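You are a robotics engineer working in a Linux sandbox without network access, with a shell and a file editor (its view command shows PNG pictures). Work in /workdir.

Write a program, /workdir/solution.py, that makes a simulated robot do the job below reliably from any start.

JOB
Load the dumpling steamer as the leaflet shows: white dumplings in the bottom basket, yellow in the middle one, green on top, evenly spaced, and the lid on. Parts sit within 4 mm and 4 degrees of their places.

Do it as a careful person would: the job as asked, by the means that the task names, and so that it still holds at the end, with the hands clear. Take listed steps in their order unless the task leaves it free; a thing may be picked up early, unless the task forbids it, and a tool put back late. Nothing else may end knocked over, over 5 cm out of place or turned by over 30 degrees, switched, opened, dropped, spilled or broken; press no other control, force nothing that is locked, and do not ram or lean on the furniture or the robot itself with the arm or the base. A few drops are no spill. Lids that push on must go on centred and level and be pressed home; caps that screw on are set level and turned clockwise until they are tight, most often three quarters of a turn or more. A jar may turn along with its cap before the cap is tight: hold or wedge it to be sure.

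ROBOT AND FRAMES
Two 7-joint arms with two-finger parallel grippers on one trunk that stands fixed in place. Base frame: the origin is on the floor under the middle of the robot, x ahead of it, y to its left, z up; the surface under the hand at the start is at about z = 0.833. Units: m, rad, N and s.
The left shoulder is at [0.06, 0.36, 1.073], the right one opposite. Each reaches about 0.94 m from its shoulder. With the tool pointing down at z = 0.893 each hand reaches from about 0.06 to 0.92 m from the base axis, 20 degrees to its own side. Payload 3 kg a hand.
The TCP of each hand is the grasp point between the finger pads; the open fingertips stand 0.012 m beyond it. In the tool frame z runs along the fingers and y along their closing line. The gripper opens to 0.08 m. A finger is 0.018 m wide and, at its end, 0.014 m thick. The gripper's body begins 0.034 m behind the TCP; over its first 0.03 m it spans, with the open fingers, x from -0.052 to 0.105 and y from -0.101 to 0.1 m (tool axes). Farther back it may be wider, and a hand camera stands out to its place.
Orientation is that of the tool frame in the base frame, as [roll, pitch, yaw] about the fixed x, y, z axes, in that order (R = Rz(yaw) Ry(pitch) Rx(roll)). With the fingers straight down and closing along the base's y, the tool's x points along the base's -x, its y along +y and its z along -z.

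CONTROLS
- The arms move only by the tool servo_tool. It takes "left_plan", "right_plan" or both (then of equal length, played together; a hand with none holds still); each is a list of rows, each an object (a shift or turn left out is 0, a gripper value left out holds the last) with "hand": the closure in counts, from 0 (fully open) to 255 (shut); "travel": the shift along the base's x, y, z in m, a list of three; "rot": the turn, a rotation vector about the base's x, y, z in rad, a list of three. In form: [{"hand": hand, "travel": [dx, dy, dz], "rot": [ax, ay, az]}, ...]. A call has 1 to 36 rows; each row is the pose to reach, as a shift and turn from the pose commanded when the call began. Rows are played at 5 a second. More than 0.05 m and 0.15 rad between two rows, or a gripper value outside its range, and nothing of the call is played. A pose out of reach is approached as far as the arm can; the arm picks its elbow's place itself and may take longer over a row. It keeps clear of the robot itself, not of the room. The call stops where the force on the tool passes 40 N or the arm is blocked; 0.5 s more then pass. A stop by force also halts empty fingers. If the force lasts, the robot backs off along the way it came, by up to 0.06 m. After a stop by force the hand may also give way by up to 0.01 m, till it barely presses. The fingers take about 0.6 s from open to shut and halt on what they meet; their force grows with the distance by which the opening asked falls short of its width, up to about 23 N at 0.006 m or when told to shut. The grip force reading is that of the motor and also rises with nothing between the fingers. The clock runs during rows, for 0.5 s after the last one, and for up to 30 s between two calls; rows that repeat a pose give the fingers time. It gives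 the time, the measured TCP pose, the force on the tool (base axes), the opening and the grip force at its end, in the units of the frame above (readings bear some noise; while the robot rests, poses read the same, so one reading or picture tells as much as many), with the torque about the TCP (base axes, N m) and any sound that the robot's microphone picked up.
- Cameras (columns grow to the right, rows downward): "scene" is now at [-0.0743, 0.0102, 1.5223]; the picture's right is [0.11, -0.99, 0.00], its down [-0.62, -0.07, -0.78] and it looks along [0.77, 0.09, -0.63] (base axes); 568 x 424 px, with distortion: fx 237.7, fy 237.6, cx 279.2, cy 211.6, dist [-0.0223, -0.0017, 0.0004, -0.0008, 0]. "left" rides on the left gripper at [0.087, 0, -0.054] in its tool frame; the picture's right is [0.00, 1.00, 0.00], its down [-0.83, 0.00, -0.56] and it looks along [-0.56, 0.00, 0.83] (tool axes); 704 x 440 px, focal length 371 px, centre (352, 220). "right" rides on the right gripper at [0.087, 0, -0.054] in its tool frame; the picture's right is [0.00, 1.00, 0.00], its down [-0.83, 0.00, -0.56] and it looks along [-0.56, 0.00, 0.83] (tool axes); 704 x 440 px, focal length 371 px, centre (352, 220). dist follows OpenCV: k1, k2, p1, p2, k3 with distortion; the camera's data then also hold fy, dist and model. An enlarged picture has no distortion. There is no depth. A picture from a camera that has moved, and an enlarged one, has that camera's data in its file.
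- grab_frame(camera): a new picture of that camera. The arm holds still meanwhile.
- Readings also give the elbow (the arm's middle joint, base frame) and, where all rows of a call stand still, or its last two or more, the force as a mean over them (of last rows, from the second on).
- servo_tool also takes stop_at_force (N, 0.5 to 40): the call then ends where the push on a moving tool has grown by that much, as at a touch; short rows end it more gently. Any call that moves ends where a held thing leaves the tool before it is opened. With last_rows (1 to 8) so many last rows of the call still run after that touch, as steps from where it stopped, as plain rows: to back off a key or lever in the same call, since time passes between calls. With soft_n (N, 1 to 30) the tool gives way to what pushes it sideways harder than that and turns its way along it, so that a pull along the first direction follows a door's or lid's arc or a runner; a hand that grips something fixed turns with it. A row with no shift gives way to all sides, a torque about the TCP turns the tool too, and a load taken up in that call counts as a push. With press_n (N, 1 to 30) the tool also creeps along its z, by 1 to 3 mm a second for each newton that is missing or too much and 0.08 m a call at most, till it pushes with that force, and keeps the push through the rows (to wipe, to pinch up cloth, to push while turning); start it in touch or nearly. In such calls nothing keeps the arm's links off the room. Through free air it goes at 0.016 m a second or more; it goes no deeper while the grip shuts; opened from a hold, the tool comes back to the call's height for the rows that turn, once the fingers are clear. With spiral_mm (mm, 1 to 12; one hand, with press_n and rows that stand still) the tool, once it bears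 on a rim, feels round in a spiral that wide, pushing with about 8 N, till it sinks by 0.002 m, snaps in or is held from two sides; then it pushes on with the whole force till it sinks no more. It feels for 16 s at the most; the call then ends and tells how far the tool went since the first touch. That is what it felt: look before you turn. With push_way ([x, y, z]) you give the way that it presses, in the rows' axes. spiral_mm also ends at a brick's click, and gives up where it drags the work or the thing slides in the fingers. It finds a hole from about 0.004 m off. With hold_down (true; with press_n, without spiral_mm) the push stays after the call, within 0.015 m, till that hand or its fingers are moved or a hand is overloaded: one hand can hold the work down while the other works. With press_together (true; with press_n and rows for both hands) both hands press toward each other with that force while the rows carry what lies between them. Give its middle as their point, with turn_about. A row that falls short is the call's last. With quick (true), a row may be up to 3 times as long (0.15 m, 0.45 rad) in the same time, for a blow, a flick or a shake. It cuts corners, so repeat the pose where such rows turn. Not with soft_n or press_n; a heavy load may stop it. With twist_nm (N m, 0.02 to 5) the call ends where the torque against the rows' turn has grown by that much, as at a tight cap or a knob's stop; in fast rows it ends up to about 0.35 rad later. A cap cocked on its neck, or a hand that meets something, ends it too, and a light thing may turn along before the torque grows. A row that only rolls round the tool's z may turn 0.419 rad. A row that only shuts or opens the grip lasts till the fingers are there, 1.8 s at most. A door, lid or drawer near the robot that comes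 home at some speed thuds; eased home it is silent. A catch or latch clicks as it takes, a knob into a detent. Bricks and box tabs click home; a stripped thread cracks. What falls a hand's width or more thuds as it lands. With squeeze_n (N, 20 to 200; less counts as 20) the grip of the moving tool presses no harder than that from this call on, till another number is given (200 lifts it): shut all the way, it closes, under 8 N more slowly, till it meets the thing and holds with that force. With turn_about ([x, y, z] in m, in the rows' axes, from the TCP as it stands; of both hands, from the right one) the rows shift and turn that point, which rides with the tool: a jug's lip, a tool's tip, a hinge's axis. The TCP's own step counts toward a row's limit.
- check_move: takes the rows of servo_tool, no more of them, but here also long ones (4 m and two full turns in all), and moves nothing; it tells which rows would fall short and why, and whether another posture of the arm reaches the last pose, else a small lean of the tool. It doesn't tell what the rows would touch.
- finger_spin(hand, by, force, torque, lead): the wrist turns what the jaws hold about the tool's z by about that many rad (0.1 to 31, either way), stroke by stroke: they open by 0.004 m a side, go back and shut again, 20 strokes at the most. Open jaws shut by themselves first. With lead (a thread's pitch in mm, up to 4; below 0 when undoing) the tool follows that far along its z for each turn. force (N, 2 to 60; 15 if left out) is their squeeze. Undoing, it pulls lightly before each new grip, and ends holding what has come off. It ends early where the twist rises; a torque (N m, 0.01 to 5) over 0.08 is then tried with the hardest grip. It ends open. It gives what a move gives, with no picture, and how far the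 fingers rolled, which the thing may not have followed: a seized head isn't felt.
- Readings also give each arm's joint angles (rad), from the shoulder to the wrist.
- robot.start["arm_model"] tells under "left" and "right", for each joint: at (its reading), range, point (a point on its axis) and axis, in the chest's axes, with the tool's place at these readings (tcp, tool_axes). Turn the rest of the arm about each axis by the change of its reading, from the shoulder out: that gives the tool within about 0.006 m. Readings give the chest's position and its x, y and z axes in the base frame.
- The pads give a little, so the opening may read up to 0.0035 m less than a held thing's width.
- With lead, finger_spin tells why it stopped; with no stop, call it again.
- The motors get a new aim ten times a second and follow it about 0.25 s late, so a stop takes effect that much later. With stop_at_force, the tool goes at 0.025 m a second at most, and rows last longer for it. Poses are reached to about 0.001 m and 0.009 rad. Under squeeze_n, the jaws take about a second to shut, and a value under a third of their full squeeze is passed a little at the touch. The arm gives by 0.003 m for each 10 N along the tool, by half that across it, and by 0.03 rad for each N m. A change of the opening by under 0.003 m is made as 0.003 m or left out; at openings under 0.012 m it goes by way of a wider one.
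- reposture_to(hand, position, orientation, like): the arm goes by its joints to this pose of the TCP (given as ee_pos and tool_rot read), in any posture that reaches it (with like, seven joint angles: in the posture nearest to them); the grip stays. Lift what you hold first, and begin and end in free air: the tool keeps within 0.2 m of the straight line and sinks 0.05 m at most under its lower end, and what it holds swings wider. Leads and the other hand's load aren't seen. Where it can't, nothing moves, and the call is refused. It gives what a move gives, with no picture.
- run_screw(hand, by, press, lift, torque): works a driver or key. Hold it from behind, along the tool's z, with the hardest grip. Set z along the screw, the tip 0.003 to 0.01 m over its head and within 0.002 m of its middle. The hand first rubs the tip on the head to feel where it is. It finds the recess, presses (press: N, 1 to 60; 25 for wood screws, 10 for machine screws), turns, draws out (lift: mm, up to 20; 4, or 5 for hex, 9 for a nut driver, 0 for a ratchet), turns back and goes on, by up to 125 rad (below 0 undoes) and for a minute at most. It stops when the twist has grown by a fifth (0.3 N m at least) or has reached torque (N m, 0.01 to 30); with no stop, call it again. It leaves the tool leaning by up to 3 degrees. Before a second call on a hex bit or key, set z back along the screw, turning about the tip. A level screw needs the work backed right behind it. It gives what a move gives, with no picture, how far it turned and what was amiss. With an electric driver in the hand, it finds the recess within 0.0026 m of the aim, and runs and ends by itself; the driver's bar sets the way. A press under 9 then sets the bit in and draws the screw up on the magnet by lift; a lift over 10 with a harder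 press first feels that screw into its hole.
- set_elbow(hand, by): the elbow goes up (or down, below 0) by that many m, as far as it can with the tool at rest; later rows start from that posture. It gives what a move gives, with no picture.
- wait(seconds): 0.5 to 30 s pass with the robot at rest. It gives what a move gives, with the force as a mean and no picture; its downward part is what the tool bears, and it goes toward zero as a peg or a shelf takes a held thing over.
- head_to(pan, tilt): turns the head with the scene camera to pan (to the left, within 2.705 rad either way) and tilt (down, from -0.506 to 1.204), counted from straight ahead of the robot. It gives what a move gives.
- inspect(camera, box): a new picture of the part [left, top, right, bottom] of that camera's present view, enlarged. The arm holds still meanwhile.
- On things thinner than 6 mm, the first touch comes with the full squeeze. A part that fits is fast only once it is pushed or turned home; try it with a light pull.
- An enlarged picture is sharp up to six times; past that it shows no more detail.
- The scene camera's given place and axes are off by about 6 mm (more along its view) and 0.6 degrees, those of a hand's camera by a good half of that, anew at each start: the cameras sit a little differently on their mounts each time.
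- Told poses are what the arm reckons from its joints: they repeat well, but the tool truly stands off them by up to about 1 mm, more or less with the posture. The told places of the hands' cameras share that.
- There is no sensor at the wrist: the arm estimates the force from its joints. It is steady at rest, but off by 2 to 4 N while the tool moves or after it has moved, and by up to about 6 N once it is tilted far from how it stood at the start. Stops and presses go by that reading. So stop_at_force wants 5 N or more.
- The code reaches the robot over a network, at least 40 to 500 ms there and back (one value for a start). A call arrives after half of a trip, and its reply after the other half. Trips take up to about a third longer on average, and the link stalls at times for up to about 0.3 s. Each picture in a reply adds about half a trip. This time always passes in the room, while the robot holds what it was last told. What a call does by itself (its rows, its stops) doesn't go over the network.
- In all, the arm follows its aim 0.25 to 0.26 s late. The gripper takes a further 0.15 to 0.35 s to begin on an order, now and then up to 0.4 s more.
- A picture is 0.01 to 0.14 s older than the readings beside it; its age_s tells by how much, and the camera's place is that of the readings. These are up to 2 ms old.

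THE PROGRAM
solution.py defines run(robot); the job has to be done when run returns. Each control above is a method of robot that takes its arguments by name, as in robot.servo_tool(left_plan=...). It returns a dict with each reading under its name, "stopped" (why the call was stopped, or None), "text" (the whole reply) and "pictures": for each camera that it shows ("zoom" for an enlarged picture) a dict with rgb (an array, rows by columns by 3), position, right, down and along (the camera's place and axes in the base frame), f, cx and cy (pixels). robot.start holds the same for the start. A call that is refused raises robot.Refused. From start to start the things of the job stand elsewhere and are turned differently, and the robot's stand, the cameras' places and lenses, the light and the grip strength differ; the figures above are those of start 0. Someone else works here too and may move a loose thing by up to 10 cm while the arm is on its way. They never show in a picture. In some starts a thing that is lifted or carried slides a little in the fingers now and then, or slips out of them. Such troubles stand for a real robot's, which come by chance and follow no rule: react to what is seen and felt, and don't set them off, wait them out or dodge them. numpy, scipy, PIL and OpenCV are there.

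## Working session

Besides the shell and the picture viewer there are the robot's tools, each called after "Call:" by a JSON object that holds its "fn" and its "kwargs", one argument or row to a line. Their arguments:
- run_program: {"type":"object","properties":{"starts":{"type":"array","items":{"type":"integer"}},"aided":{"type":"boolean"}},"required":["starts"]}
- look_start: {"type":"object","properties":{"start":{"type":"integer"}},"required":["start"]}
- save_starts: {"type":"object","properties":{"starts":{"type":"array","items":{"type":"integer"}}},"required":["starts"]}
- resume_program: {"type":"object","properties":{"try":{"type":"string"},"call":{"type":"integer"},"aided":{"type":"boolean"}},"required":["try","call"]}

Start 0 reads:
time_s: 0.0
left_ee_pos: [0.5465, 0.1746, 1.1364]
left_tool_rot: [-3.141, 0.0, 3.14]
left_wrist_force: [0.0, 0.0, 0.0]
left_ft_torque: [0.0, 0.0, 0.0]
left_opening: 0.08
left_finger_force: 0.0
left_joint angles: [0.26, -0.122, 0.099, 2.04, 0.012, 1.223, 0.354]
left_elbow: [0.0991, 0.3412, 1.397]
right_ee_pos: [0.5549, -0.2664, 1.1245]
right_tool_rot: [3.141, 0.0, 3.14]
right_wrist_force: [0.0, 0.0, 0.0]
right_ft_torque: [0.0, 0.0, 0.0]
right_opening: 0.08
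right_finger_force: 0.1
right_joint angles: [0.094, -0.168, 0.087, 2.121, 0.016, 1.189, 0.176]
right_elbow: [0.0868, -0.3499, 1.3981]
chest position: [0.0, -0.0, 1.0729]
chest axes: [[1.0, -0.0004, 0.0], [0.0004, 1.0, 0.0], [0.0, 0.0, 1.0]]
head pan, tilt: [0.113, 0.679]
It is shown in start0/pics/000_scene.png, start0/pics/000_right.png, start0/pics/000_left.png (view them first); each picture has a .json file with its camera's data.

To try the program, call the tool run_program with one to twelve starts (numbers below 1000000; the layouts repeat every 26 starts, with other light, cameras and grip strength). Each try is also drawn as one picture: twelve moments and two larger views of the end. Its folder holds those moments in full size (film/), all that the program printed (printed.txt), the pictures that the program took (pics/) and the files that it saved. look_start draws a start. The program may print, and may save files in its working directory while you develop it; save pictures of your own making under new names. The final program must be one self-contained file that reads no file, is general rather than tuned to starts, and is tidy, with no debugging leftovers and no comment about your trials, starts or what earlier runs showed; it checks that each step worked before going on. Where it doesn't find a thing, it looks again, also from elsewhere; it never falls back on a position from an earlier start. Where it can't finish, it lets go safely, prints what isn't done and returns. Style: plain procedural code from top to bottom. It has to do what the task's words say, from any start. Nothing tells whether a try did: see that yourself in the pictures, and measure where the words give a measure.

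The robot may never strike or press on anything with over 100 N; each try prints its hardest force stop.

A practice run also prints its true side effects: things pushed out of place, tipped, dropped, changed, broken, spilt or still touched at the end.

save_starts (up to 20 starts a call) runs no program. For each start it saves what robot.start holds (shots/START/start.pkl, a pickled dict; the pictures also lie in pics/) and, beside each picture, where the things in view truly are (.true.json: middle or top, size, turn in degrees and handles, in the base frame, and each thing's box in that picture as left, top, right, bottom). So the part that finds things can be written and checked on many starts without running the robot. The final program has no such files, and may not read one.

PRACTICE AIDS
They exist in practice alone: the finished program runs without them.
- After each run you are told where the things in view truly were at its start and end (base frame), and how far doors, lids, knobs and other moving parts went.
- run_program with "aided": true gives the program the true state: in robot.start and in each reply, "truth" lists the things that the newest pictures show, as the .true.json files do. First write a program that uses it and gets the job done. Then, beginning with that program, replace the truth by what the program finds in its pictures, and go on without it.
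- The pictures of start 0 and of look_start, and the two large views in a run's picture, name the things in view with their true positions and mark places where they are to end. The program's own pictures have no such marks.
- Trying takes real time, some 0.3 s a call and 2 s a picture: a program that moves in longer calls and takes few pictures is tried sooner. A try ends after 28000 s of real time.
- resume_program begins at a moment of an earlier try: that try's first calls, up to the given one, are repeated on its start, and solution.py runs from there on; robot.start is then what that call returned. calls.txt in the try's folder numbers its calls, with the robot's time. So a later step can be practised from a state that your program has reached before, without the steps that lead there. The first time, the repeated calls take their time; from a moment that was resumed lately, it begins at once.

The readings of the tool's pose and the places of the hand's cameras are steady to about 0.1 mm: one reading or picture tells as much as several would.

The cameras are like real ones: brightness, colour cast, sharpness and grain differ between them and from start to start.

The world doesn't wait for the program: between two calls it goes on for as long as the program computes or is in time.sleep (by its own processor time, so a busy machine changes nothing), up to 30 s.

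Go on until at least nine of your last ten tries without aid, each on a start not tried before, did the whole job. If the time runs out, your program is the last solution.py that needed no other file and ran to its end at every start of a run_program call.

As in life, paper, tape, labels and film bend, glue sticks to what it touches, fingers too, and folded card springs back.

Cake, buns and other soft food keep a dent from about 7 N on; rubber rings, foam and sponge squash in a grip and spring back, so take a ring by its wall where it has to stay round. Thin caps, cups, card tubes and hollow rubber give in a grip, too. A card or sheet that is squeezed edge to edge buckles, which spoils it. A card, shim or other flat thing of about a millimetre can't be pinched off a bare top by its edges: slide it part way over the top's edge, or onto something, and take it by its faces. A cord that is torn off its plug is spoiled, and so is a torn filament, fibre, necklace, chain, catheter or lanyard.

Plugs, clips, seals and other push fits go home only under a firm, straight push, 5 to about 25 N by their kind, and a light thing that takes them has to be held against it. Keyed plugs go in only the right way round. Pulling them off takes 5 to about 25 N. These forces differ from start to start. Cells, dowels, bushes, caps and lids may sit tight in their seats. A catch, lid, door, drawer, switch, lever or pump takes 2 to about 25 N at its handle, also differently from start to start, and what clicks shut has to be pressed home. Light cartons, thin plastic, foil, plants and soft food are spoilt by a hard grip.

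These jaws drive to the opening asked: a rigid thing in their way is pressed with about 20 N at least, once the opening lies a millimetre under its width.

```bash
cd /workdir && ls -laR . | head -50 && cat start0/pics/*.json | head -150; nproc; python3 -V
```

```text
.:
total 16
drwxr-xr-x  4 agent agent 4096 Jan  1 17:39 .
drwxr-xr-x 22 root  root  4096 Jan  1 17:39 ..
drwxr-xr-x  2 agent agent 4096 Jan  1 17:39 pics
drwxr-xr-x  3 agent agent 4096 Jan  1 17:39 start0

./pics:
total 8
drwxr-xr-x 2 agent agent 4096 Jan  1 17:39 .
drwxr-xr-x 4 agent agent 4096 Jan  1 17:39 ..

./start0:
total 12
drwxr-xr-x 3 agent agent 4096 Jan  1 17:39 .
drwxr-xr-x 4 agent agent 4096 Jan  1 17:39 ..
drwxr-xr-x 2 agent agent 4096 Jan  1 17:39 pics

./start0/pics:
total 1272
drwxr-xr-x 2 agent agent   4096 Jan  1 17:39 .
drwxr-xr-x 3 agent agent   4096 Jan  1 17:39 ..
-rw-r--r-- 1 agent agent    195 Jan  1  1970 000_left.json
-rw-r--r-- 1 agent agent 469580 Jan  1  1970 000_left.png
-rw-r--r-- 1 agent agent    197 Jan  1  1970 000_right.json
-rw-r--r-- 1 agent agent 465753 Jan  1  1970 000_right.png
-rw-r--r-- 1 agent agent    279 Jan  1  1970 000_scene.json
-rw-r--r-- 1 agent agent 340253 Jan  1  1970 000_scene.png
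{"position": [0.4581, 0.1757, 1.1903], "right": [0.001, 1.0, 0.0003], "down": [0.8272, -0.0009, 0.5619], "along": [0.5619, -0.0003, -0.8272], "f": 370.6, "cx": 352.0, "cy": 220.0, "age_s": 0.036}{"position": [0.4678, -0.2668, 1.1771], "right": [0.0024, 1.0, 0.0006], "down": [0.8272, -0.0024, 0.5618], "along": [0.5618, -0.0009, -0.8272], "f": 370.6, "cx": 352.0, "cy": 220.0, "age_s": 0.039}{"position": [-0.0743, 0.0102, 1.5223], "right": [0.1124, -0.9937, 0.0], "down": [-0.6236, -0.0705, -0.7786], "along": [0.7737, 0.0875, -0.6275], "f": 237.7, "cx": 279.2, "cy": 211.6, "fy": 237.6, "dist": [-0.0223, -0.0017, 0.0004, -0.0008, 0], "model": "radial", "age_s": 0.023}2
Python 3.13.15
```

View /workdir/start0/pics/000_scene.png

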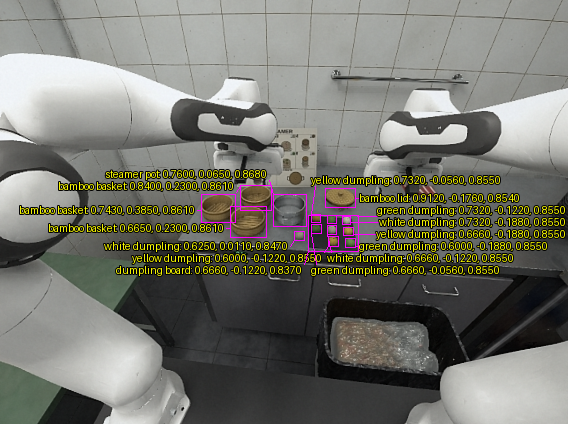

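View /workdir/start0/pics/000_left.png

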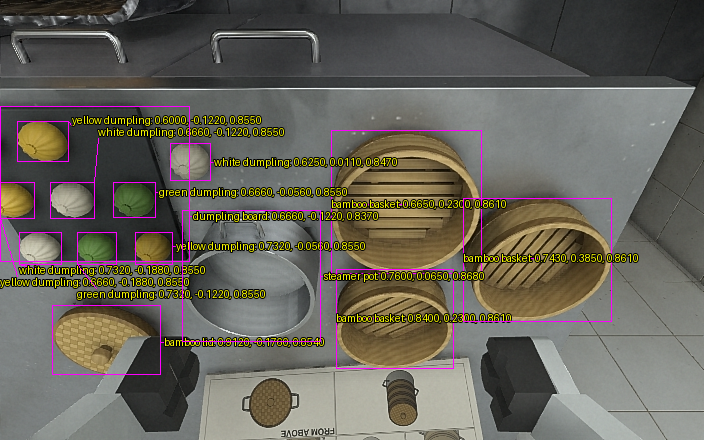

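View /workdir/start0/pics/000_right.png

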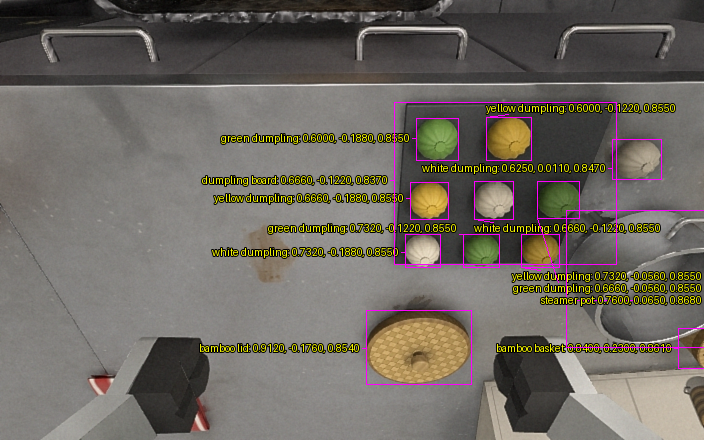

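Call:
{"fn": "save_starts", "kwargs": {
  "starts": [0,1,2,3,4,5,6,7,8,9,10,11,12]
}}

```text
shots/0: start.pkl, pics/000_scene.true.json, pics/000_right.true.json, pics/000_left.true.json
shots/1: start.pkl, pics/000_scene.true.json, pics/000_right.true.json, pics/000_left.true.json
shots/2: start.pkl, pics/000_scene.true.json, pics/000_right.true.json, pics/000_left.true.json
shots/3: start.pkl, pics/000_scene.true.json, pics/000_right.true.json, pics/000_left.true.json
shots/4: start.pkl, pics/000_scene.true.json, pics/000_right.true.json, pics/000_left.true.json
shots/5: start.pkl, pics/000_scene.true.json, pics/000_right.true.json, pics/000_left.true.json
shots/6: start.pkl, pics/000_scene.true.json, pics/000_right.true.json, pics/000_left.true.json
shots/7: start.pkl, pics/000_scene.true.json, pics/000_right.true.json, pics/000_left.true.json
shots/8: start.pkl, pics/000_scene.true.json, pics/000_right.true.json, pics/000_left.true.json
shots/9: start.pkl, pics/000_scene.true.json, pics/000_right.true.json, pics/000_left.true.json
shots/10: start.pkl, pics/000_scene.true.json, pics/000_right.true.json, pics/000_left.true.json
shots/11: start.pkl, pics/000_scene.true.json, pics/000_right.true.json, pics/000_left.true.json
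shots/12: start.pkl, pics/000_scene.true.json, pics/000_right.true.json, pics/000_left.true.json
```

Call:
{"fn": "look_start", "kwargs": {
  "start": 1
}}

```text
time_s: 0.0
left_ee_pos: [0.6782, 0.1223, 1.1425]
left_tool_rot: [3.141, 0.0, 3.141]
left_wrist_force: [0.0, 0.0, 0.0]
left_ft_torque: [0.0, 0.0, 0.0]
left_opening: 0.08
left_finger_force: 0.2
left_joint angles: [0.283, 0.335, 0.103, 1.438, -0.035, 1.37, 0.387]
left_elbow: [0.2318, 0.3011, 1.3451]
right_ee_pos: [0.452, -0.3311, 1.1589]
right_tool_rot: [-3.142, -0.002, 3.14]
right_wrist_force: [0.0, 0.0, 0.0]
right_ft_torque: [0.0, 0.0, 0.0]
right_opening: 0.08
right_finger_force: 0.0
right_joint angles: [0.01, -0.525, 0.052, 2.363, 0.028, 1.304, 0.051]
right_elbow: [-0.0271, -0.3571, 1.3879]
chest position: [-0.0, 0.0001, 1.073]
chest axes: [[1.0, -0.0004, 0.0], [0.0004, 1.0, 0.0], [0.0, 0.0, 1.0]]
head pan, tilt: [0.086, 0.705]
pictures: runs/002_start1/pics/000_scene.png, runs/002_start1/pics/000_right.png, runs/002_start1/pics/000_left.png
```

```bash
cd /workdir && ls -R shots/0; cat shots/0/pics/000_scene.true.json; echo; python3 -c "
import pickle
s=pickle.load(open('shots/0/start.pkl','rb'))
for k,v in s.items():
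    if k=='pictures':
        for c,p in v.items(): print(c,{kk:(vv if kk!='rgb' else vv.shape) for kk,vv in p.items()})
    else: print(repr(k),repr(v))
"
```

```text
shots/0:
pics
start.pkl

shots/0/pics:
000_left.json
000_left.png
000_left.true.json
000_right.json
000_right.png
000_right.true.json
000_scene.json
000_scene.png
000_scene.true.json
{"time_s": 0.0, "things": [{"name": "bamboo basket", "centre": [0.665, 0.23, 0.861], "size": [0.144, 0.144, 0.056], "yaw": -90.0, "tilt": 0, "foot_top_z": [0.833, 0.889], "box": [230, 206, 266, 237]}, {"name": "white dumpling", "centre": [0.625, 0.011, 0.847], "size": [0.037, 0.037, 0.028], "yaw": 100.0, "tilt": 0, "foot_top_z": [0.833, 0.861], "box": [294, 231, 304, 240]}, {"name": "white dumpling", "centre": [0.666, -0.122, 0.855], "size": [0.037, 0.037, 0.028], "yaw": -50.0, "tilt": 0, "foot_top_z": [0.841, 0.869], "box": [327, 225, 336, 234]}, {"name": "white dumpling", "centre": [0.732, -0.188, 0.855], "size": [0.037, 0.037, 0.028], "yaw": -10.0, "tilt": 0, "foot_top_z": [0.841, 0.869], "box": [342, 216, 350, 224]}, {"name": "bamboo basket", "centre": [0.84, 0.23, 0.861], "size": [0.144, 0.144, 0.056], "yaw": -55.0, "tilt": 0, "foot_top_z": [0.833, 0.889], "box": [240, 185, 271, 210]}, {"name": "yellow dumpling", "centre": [0.6, -0.122, 0.855], "size": [0.037, 0.037, 0.028], "yaw": -90.0, "tilt": 0, "foot_top_z": [0.841, 0.869], "box": [328, 236, 338, 246]}, {"name": "yellow dumpling", "centre": [0.666, -0.188, 0.855], "size": [0.037, 0.037, 0.028], "yaw": -50.0, "tilt": 0, "foot_top_z": [0.841, 0.869], "box": [343, 227, 353, 235]}, {"name": "yellow dumpling", "centre": [0.732, -0.056, 0.855], "size": [0.037, 0.037, 0.028], "yaw": -10.0, "tilt": 0, "foot_top_z": [0.841, 0.869], "box": [311, 214, 320, 222]}, {"name": "bamboo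 basket", "centre": [0.743, 0.385, 0.861], "size": [0.144, 0.144, 0.056], "yaw": -22.0, "tilt": 0, "foot_top_z": [0.833, 0.889], "box": [201, 194, 235, 222]}, {"name": "green dumpling", "centre": [0.6, -0.188, 0.855], "size": [0.037, 0.037, 0.028], "yaw": -90.0, "tilt": 0, "foot_top_z": [0.841, 0.869], "box": [345, 238, 355, 247]}, {"name": "green dumpling", "centre": [0.666, -0.056, 0.855], "size": [0.037, 0.037, 0.028], "yaw": -50.0, "tilt": 0, "foot_top_z": [0.841, 0.869], "box": [311, 224, 321, 233]}, {"name": "green dumpling", "centre": [0.732, -0.122, 0.855], "size": [0.037, 0.037, 0.028], "yaw": -10.0, "tilt": 0, "foot_top_z": [0.841, 0.869], "box": [327, 215, 336, 223]}, {"name": "bamboo lid", "centre": [0.912, -0.176, 0.854], "size": [0.145, 0.145, 0.043], "yaw": 155.0, "tilt": 0, "foot_top_z": [0.833, 0.876], "box": [325, 188, 355, 207]}, {"name": "dumpling board", "centre": [0.666, -0.122, 0.837], "size": [0.19, 0.19, 0.008], "yaw": -90.0, "tilt": 0, "foot_top_z": [0.833, 0.841], "box": [308, 215, 358, 251]}, {"name": "steamer pot", "centre": [0.76, 0.065, 0.868], "size": [0.189, 0.144, 0.07], "yaw": 0.0, "tilt": 0, "foot_top_z": [0.833, 0.903], "box": [273, 194, 306, 226]}]}
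'stopped' None
'text' 'time_s: 0.0\nleft_ee_pos: [0.5465, 0.1746, 1.1364]\nleft_tool_rot: [-3.141, 0.0, 3.14]\nleft_wrist_force: [0.0, 0.0, 0.0]\nleft_ft_torque: [0.0, 0.0, 0.0]\nleft_opening: 0.08\nleft_finger_force: 0.0\nleft_joint angles: [0.26, -0.122, 0.099, 2.04, 0.012, 1.223, 0.354]\nleft_elbow: [0.0991, 0.3412, 1.397]\nright_ee_pos: [0.5549, -0.2664, 1.1245]\nright_tool_rot: [3.141, 0.0, 3.14]\nright_wrist_force: [0.0, 0.0, 0.0]\nright_ft_torque: [0.0, 0.0, 0.0]\nright_opening: 0.08\nright_finger_force: 0.1\nright_joint angles: [0.094, -0.168, 0.087, 2.121, 0.016, 1.189, 0.176]\nright_elbow: [0.0868, -0.3499, 1.3981]\nchest position: [0.0, -0.0, 1.0729]\nchest axes: [[1.0, -0.0004, 0.0], [0.0004, 1.0, 0.0], [0.0, 0.0, 1.0]]\nhead pan, tilt: [0.113, 0.679]'
'time_s' 0.0
'left_ee_pos' [0.5465, 0.1746, 1.1364]
'left_tool_rot' [-3.141, 0.0, 3.14]
'left_wrist_force' [0.0, 0.0, 0.0]
'left_ft_torque' [0.0, 0.0, 0.0]
'left_opening' 0.08
'left_finger_force' 0.0
'left_joint angles' [0.26, -0.122, 0.099, 2.04, 0.012, 1.223, 0.354]
'left_elbow' [0.0991, 0.3412, 1.397]
'right_ee_pos' [0.5549, -0.2664, 1.1245]
'right_tool_rot' [3.141, 0.0, 3.14]
'right_wrist_force' [0.0, 0.0, 0.0]
'right_ft_torque' [0.0, 0.0, 0.0]
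'right_opening' 0.08
'right_finger_force' 0.1
'right_joint angles' [0.094, -0.168, 0.087, 2.121, 0.016, 1.189, 0.176]
'right_elbow' [0.0868, -0.3499, 1.3981]
'chest position' [0.0, -0.0, 1.0729]
'chest axes' [[1.0, -0.0004, 0.0], [0.0004, 1.0, 0.0], [0.0, 0.0, 1.0]]
'head pan, tilt' [0.113, 0.679]
scene {'position': array([-0.0743,  0.0102,  1.5223]), 'right': array([ 0.1124, -0.9937,  0.    ]), 'down': array([-0.6236, -0.0705, -0.7786]), 'along': array([ 0.7737,  0.0875, -0.6275]), 'f': 237.7, 'cx': 279.2, 'cy': 211.6, 'fy': 237.6, 'dist': array([-0.0223, -0.0017,  0.0004, -0.0008,  0.    ]), 'model': 'radial', 'age_s': 0.023, 'rgb': (424, 568, 3)}
right {'position': array([ 0.4678, -0.2668,  1.1771]), 'right': array([2.4e-03, 1.0e+00, 6.0e-04]), 'down': array([ 0.8272, -0.0024,  0.5618]), 'along': array([ 0.5618, -0.0009, -0.8272]), 'f': 370.6, 'cx': 352.0, 'cy': 220.0, 'age_s': 0.039, 'rgb': (440, 704, 3)}
left {'position': array([0.4581, 0.1757, 1.1903]), 'right': array([1.e-03, 1.e+00, 3.e-04]), 'down': array([ 0.8272, -0.0009,  0.5619]), 'along': array([ 5.619e-01, -3.000e-04, -8.272e-01]), 'f': 370.6, 'cx': 352.0, 'cy': 220.0, 'age_s': 0.036, 'rgb': (440, 704, 3)}
'arm_model' {'left': {'at': [0.26023, -0.12305, 0.09896, 2.04029, 0.01274, 1.224, 0.3536], 'range': [[-2.86234, 2.86234], [-1.72788, 1.72788], [-2.86234, 2.86234], [0.10472, 3.03687], [-2.86234, 2.86234], [-0.57596, 3.12414], [-3.64774, 2.07694]], 'point': [[0.06, 0.36, 0.0], [0.06, 0.36, 0.0], [0.0225, 0.37, 0.3136], [0.0992, 0.3411, 0.3237], [0.4638, 0.2052, 0.2707], [0.4638, 0.2052, 0.2707], [0.5463, 0.1747, 0.1636]], 'axis': [[0.0, 0.0, -1.0], [0.2574, 0.9663, 0.0], [0.1186, -0.0316, -0.9924], [0.3509, 0.9364, 0.0121], [-0.882, 0.3261, 0.3401], [0.3468, 0.9379, 0.0001], [0.0002, -0.0002, 1.0]], 'slides':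 [False, False, False, False, False, False, False], 'tcp': [0.5463, 0.1747, 0.0636], 'tool_axes': [[-1.0, 0.0005, 0.0002], [0.0005, 1.0, 0.0002], [-0.0002, 0.0002, -1.0]]}, 'right': {'at': [0.09512, -0.16755, 0.08674, 2.1204, 0.01623, 1.18857, 0.17663], 'range': [[-2.86234, 2.86234], [-1.72788, 1.72788], [-2.86234, 2.86234], [0.10472, 3.03687], [-2.86234, 2.86234], [-0.57596, 3.12414], [-3.64774, 2.07694]], 'point': [[0.06, -0.36, 0.0], [0.06, -0.36, 0.0], [0.0075, -0.365, 0.3116], [0.0875, -0.3502, 0.3253], [0.4684, -0.2816, 0.2585], [0.4684, -0.2816, 0.2585], [0.555, -0.2662, 0.1515]], 'axis': [[0.0, 0.0, 1.0], [-0.095, 0.9955, 0.0], [-0.1661, -0.0158, 0.986], [-0.1797, 0.9836, -0.0145], [0.9136, 0.1614, -0.3732], [-0.1738, 0.9848, 0.0006], [-0.0004, 0.0005, -1.0]], 'slides': [False, False, False, False, False, False, False], 'tcp': [0.555, -0.2662, 0.0515], 'tool_axes': [[-1.0, 0.0019, 0.0004], [0.0019, 1.0, 0.0005], [-0.0004, 0.0005, -1.0]]}}
```

Call:
{"fn": "save_starts", "kwargs": {
  "starts": [13,14,15,16,17,18,19,20,21,22,23,24,25]
}}

```text
shots/13: start.pkl, pics/000_scene.true.json, pics/000_right.true.json, pics/000_left.true.json
shots/14: start.pkl, pics/000_scene.true.json, pics/000_right.true.json, pics/000_left.true.json
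shots/15: start.pkl, pics/000_scene.true.json, pics/000_right.true.json, pics/000_left.true.json
shots/16: start.pkl, pics/000_scene.true.json, pics/000_right.true.json, pics/000_left.true.json
shots/17: start.pkl, pics/000_scene.true.json, pics/000_right.true.json, pics/000_left.true.json
shots/18: start.pkl, pics/000_scene.true.json, pics/000_right.true.json, pics/000_left.true.json
shots/19: start.pkl, pics/000_scene.true.json, pics/000_right.true.json, pics/000_left.true.json
shots/20: start.pkl, pics/000_scene.true.json, pics/000_right.true.json, pics/000_left.true.json
shots/21: start.pkl, pics/000_scene.true.json, pics/000_right.true.json, pics/000_left.true.json
shots/22: start.pkl, pics/000_scene.true.json, pics/000_right.true.json, pics/000_left.true.json
shots/23: start.pkl, pics/000_scene.true.json, pics/000_right.true.json, pics/000_left.true.json
shots/24: start.pkl, pics/000_scene.true.json, pics/000_right.true.json, pics/000_left.true.json
shots/25: start.pkl, pics/000_scene.true.json, pics/000_right.true.json, pics/000_left.true.json
```

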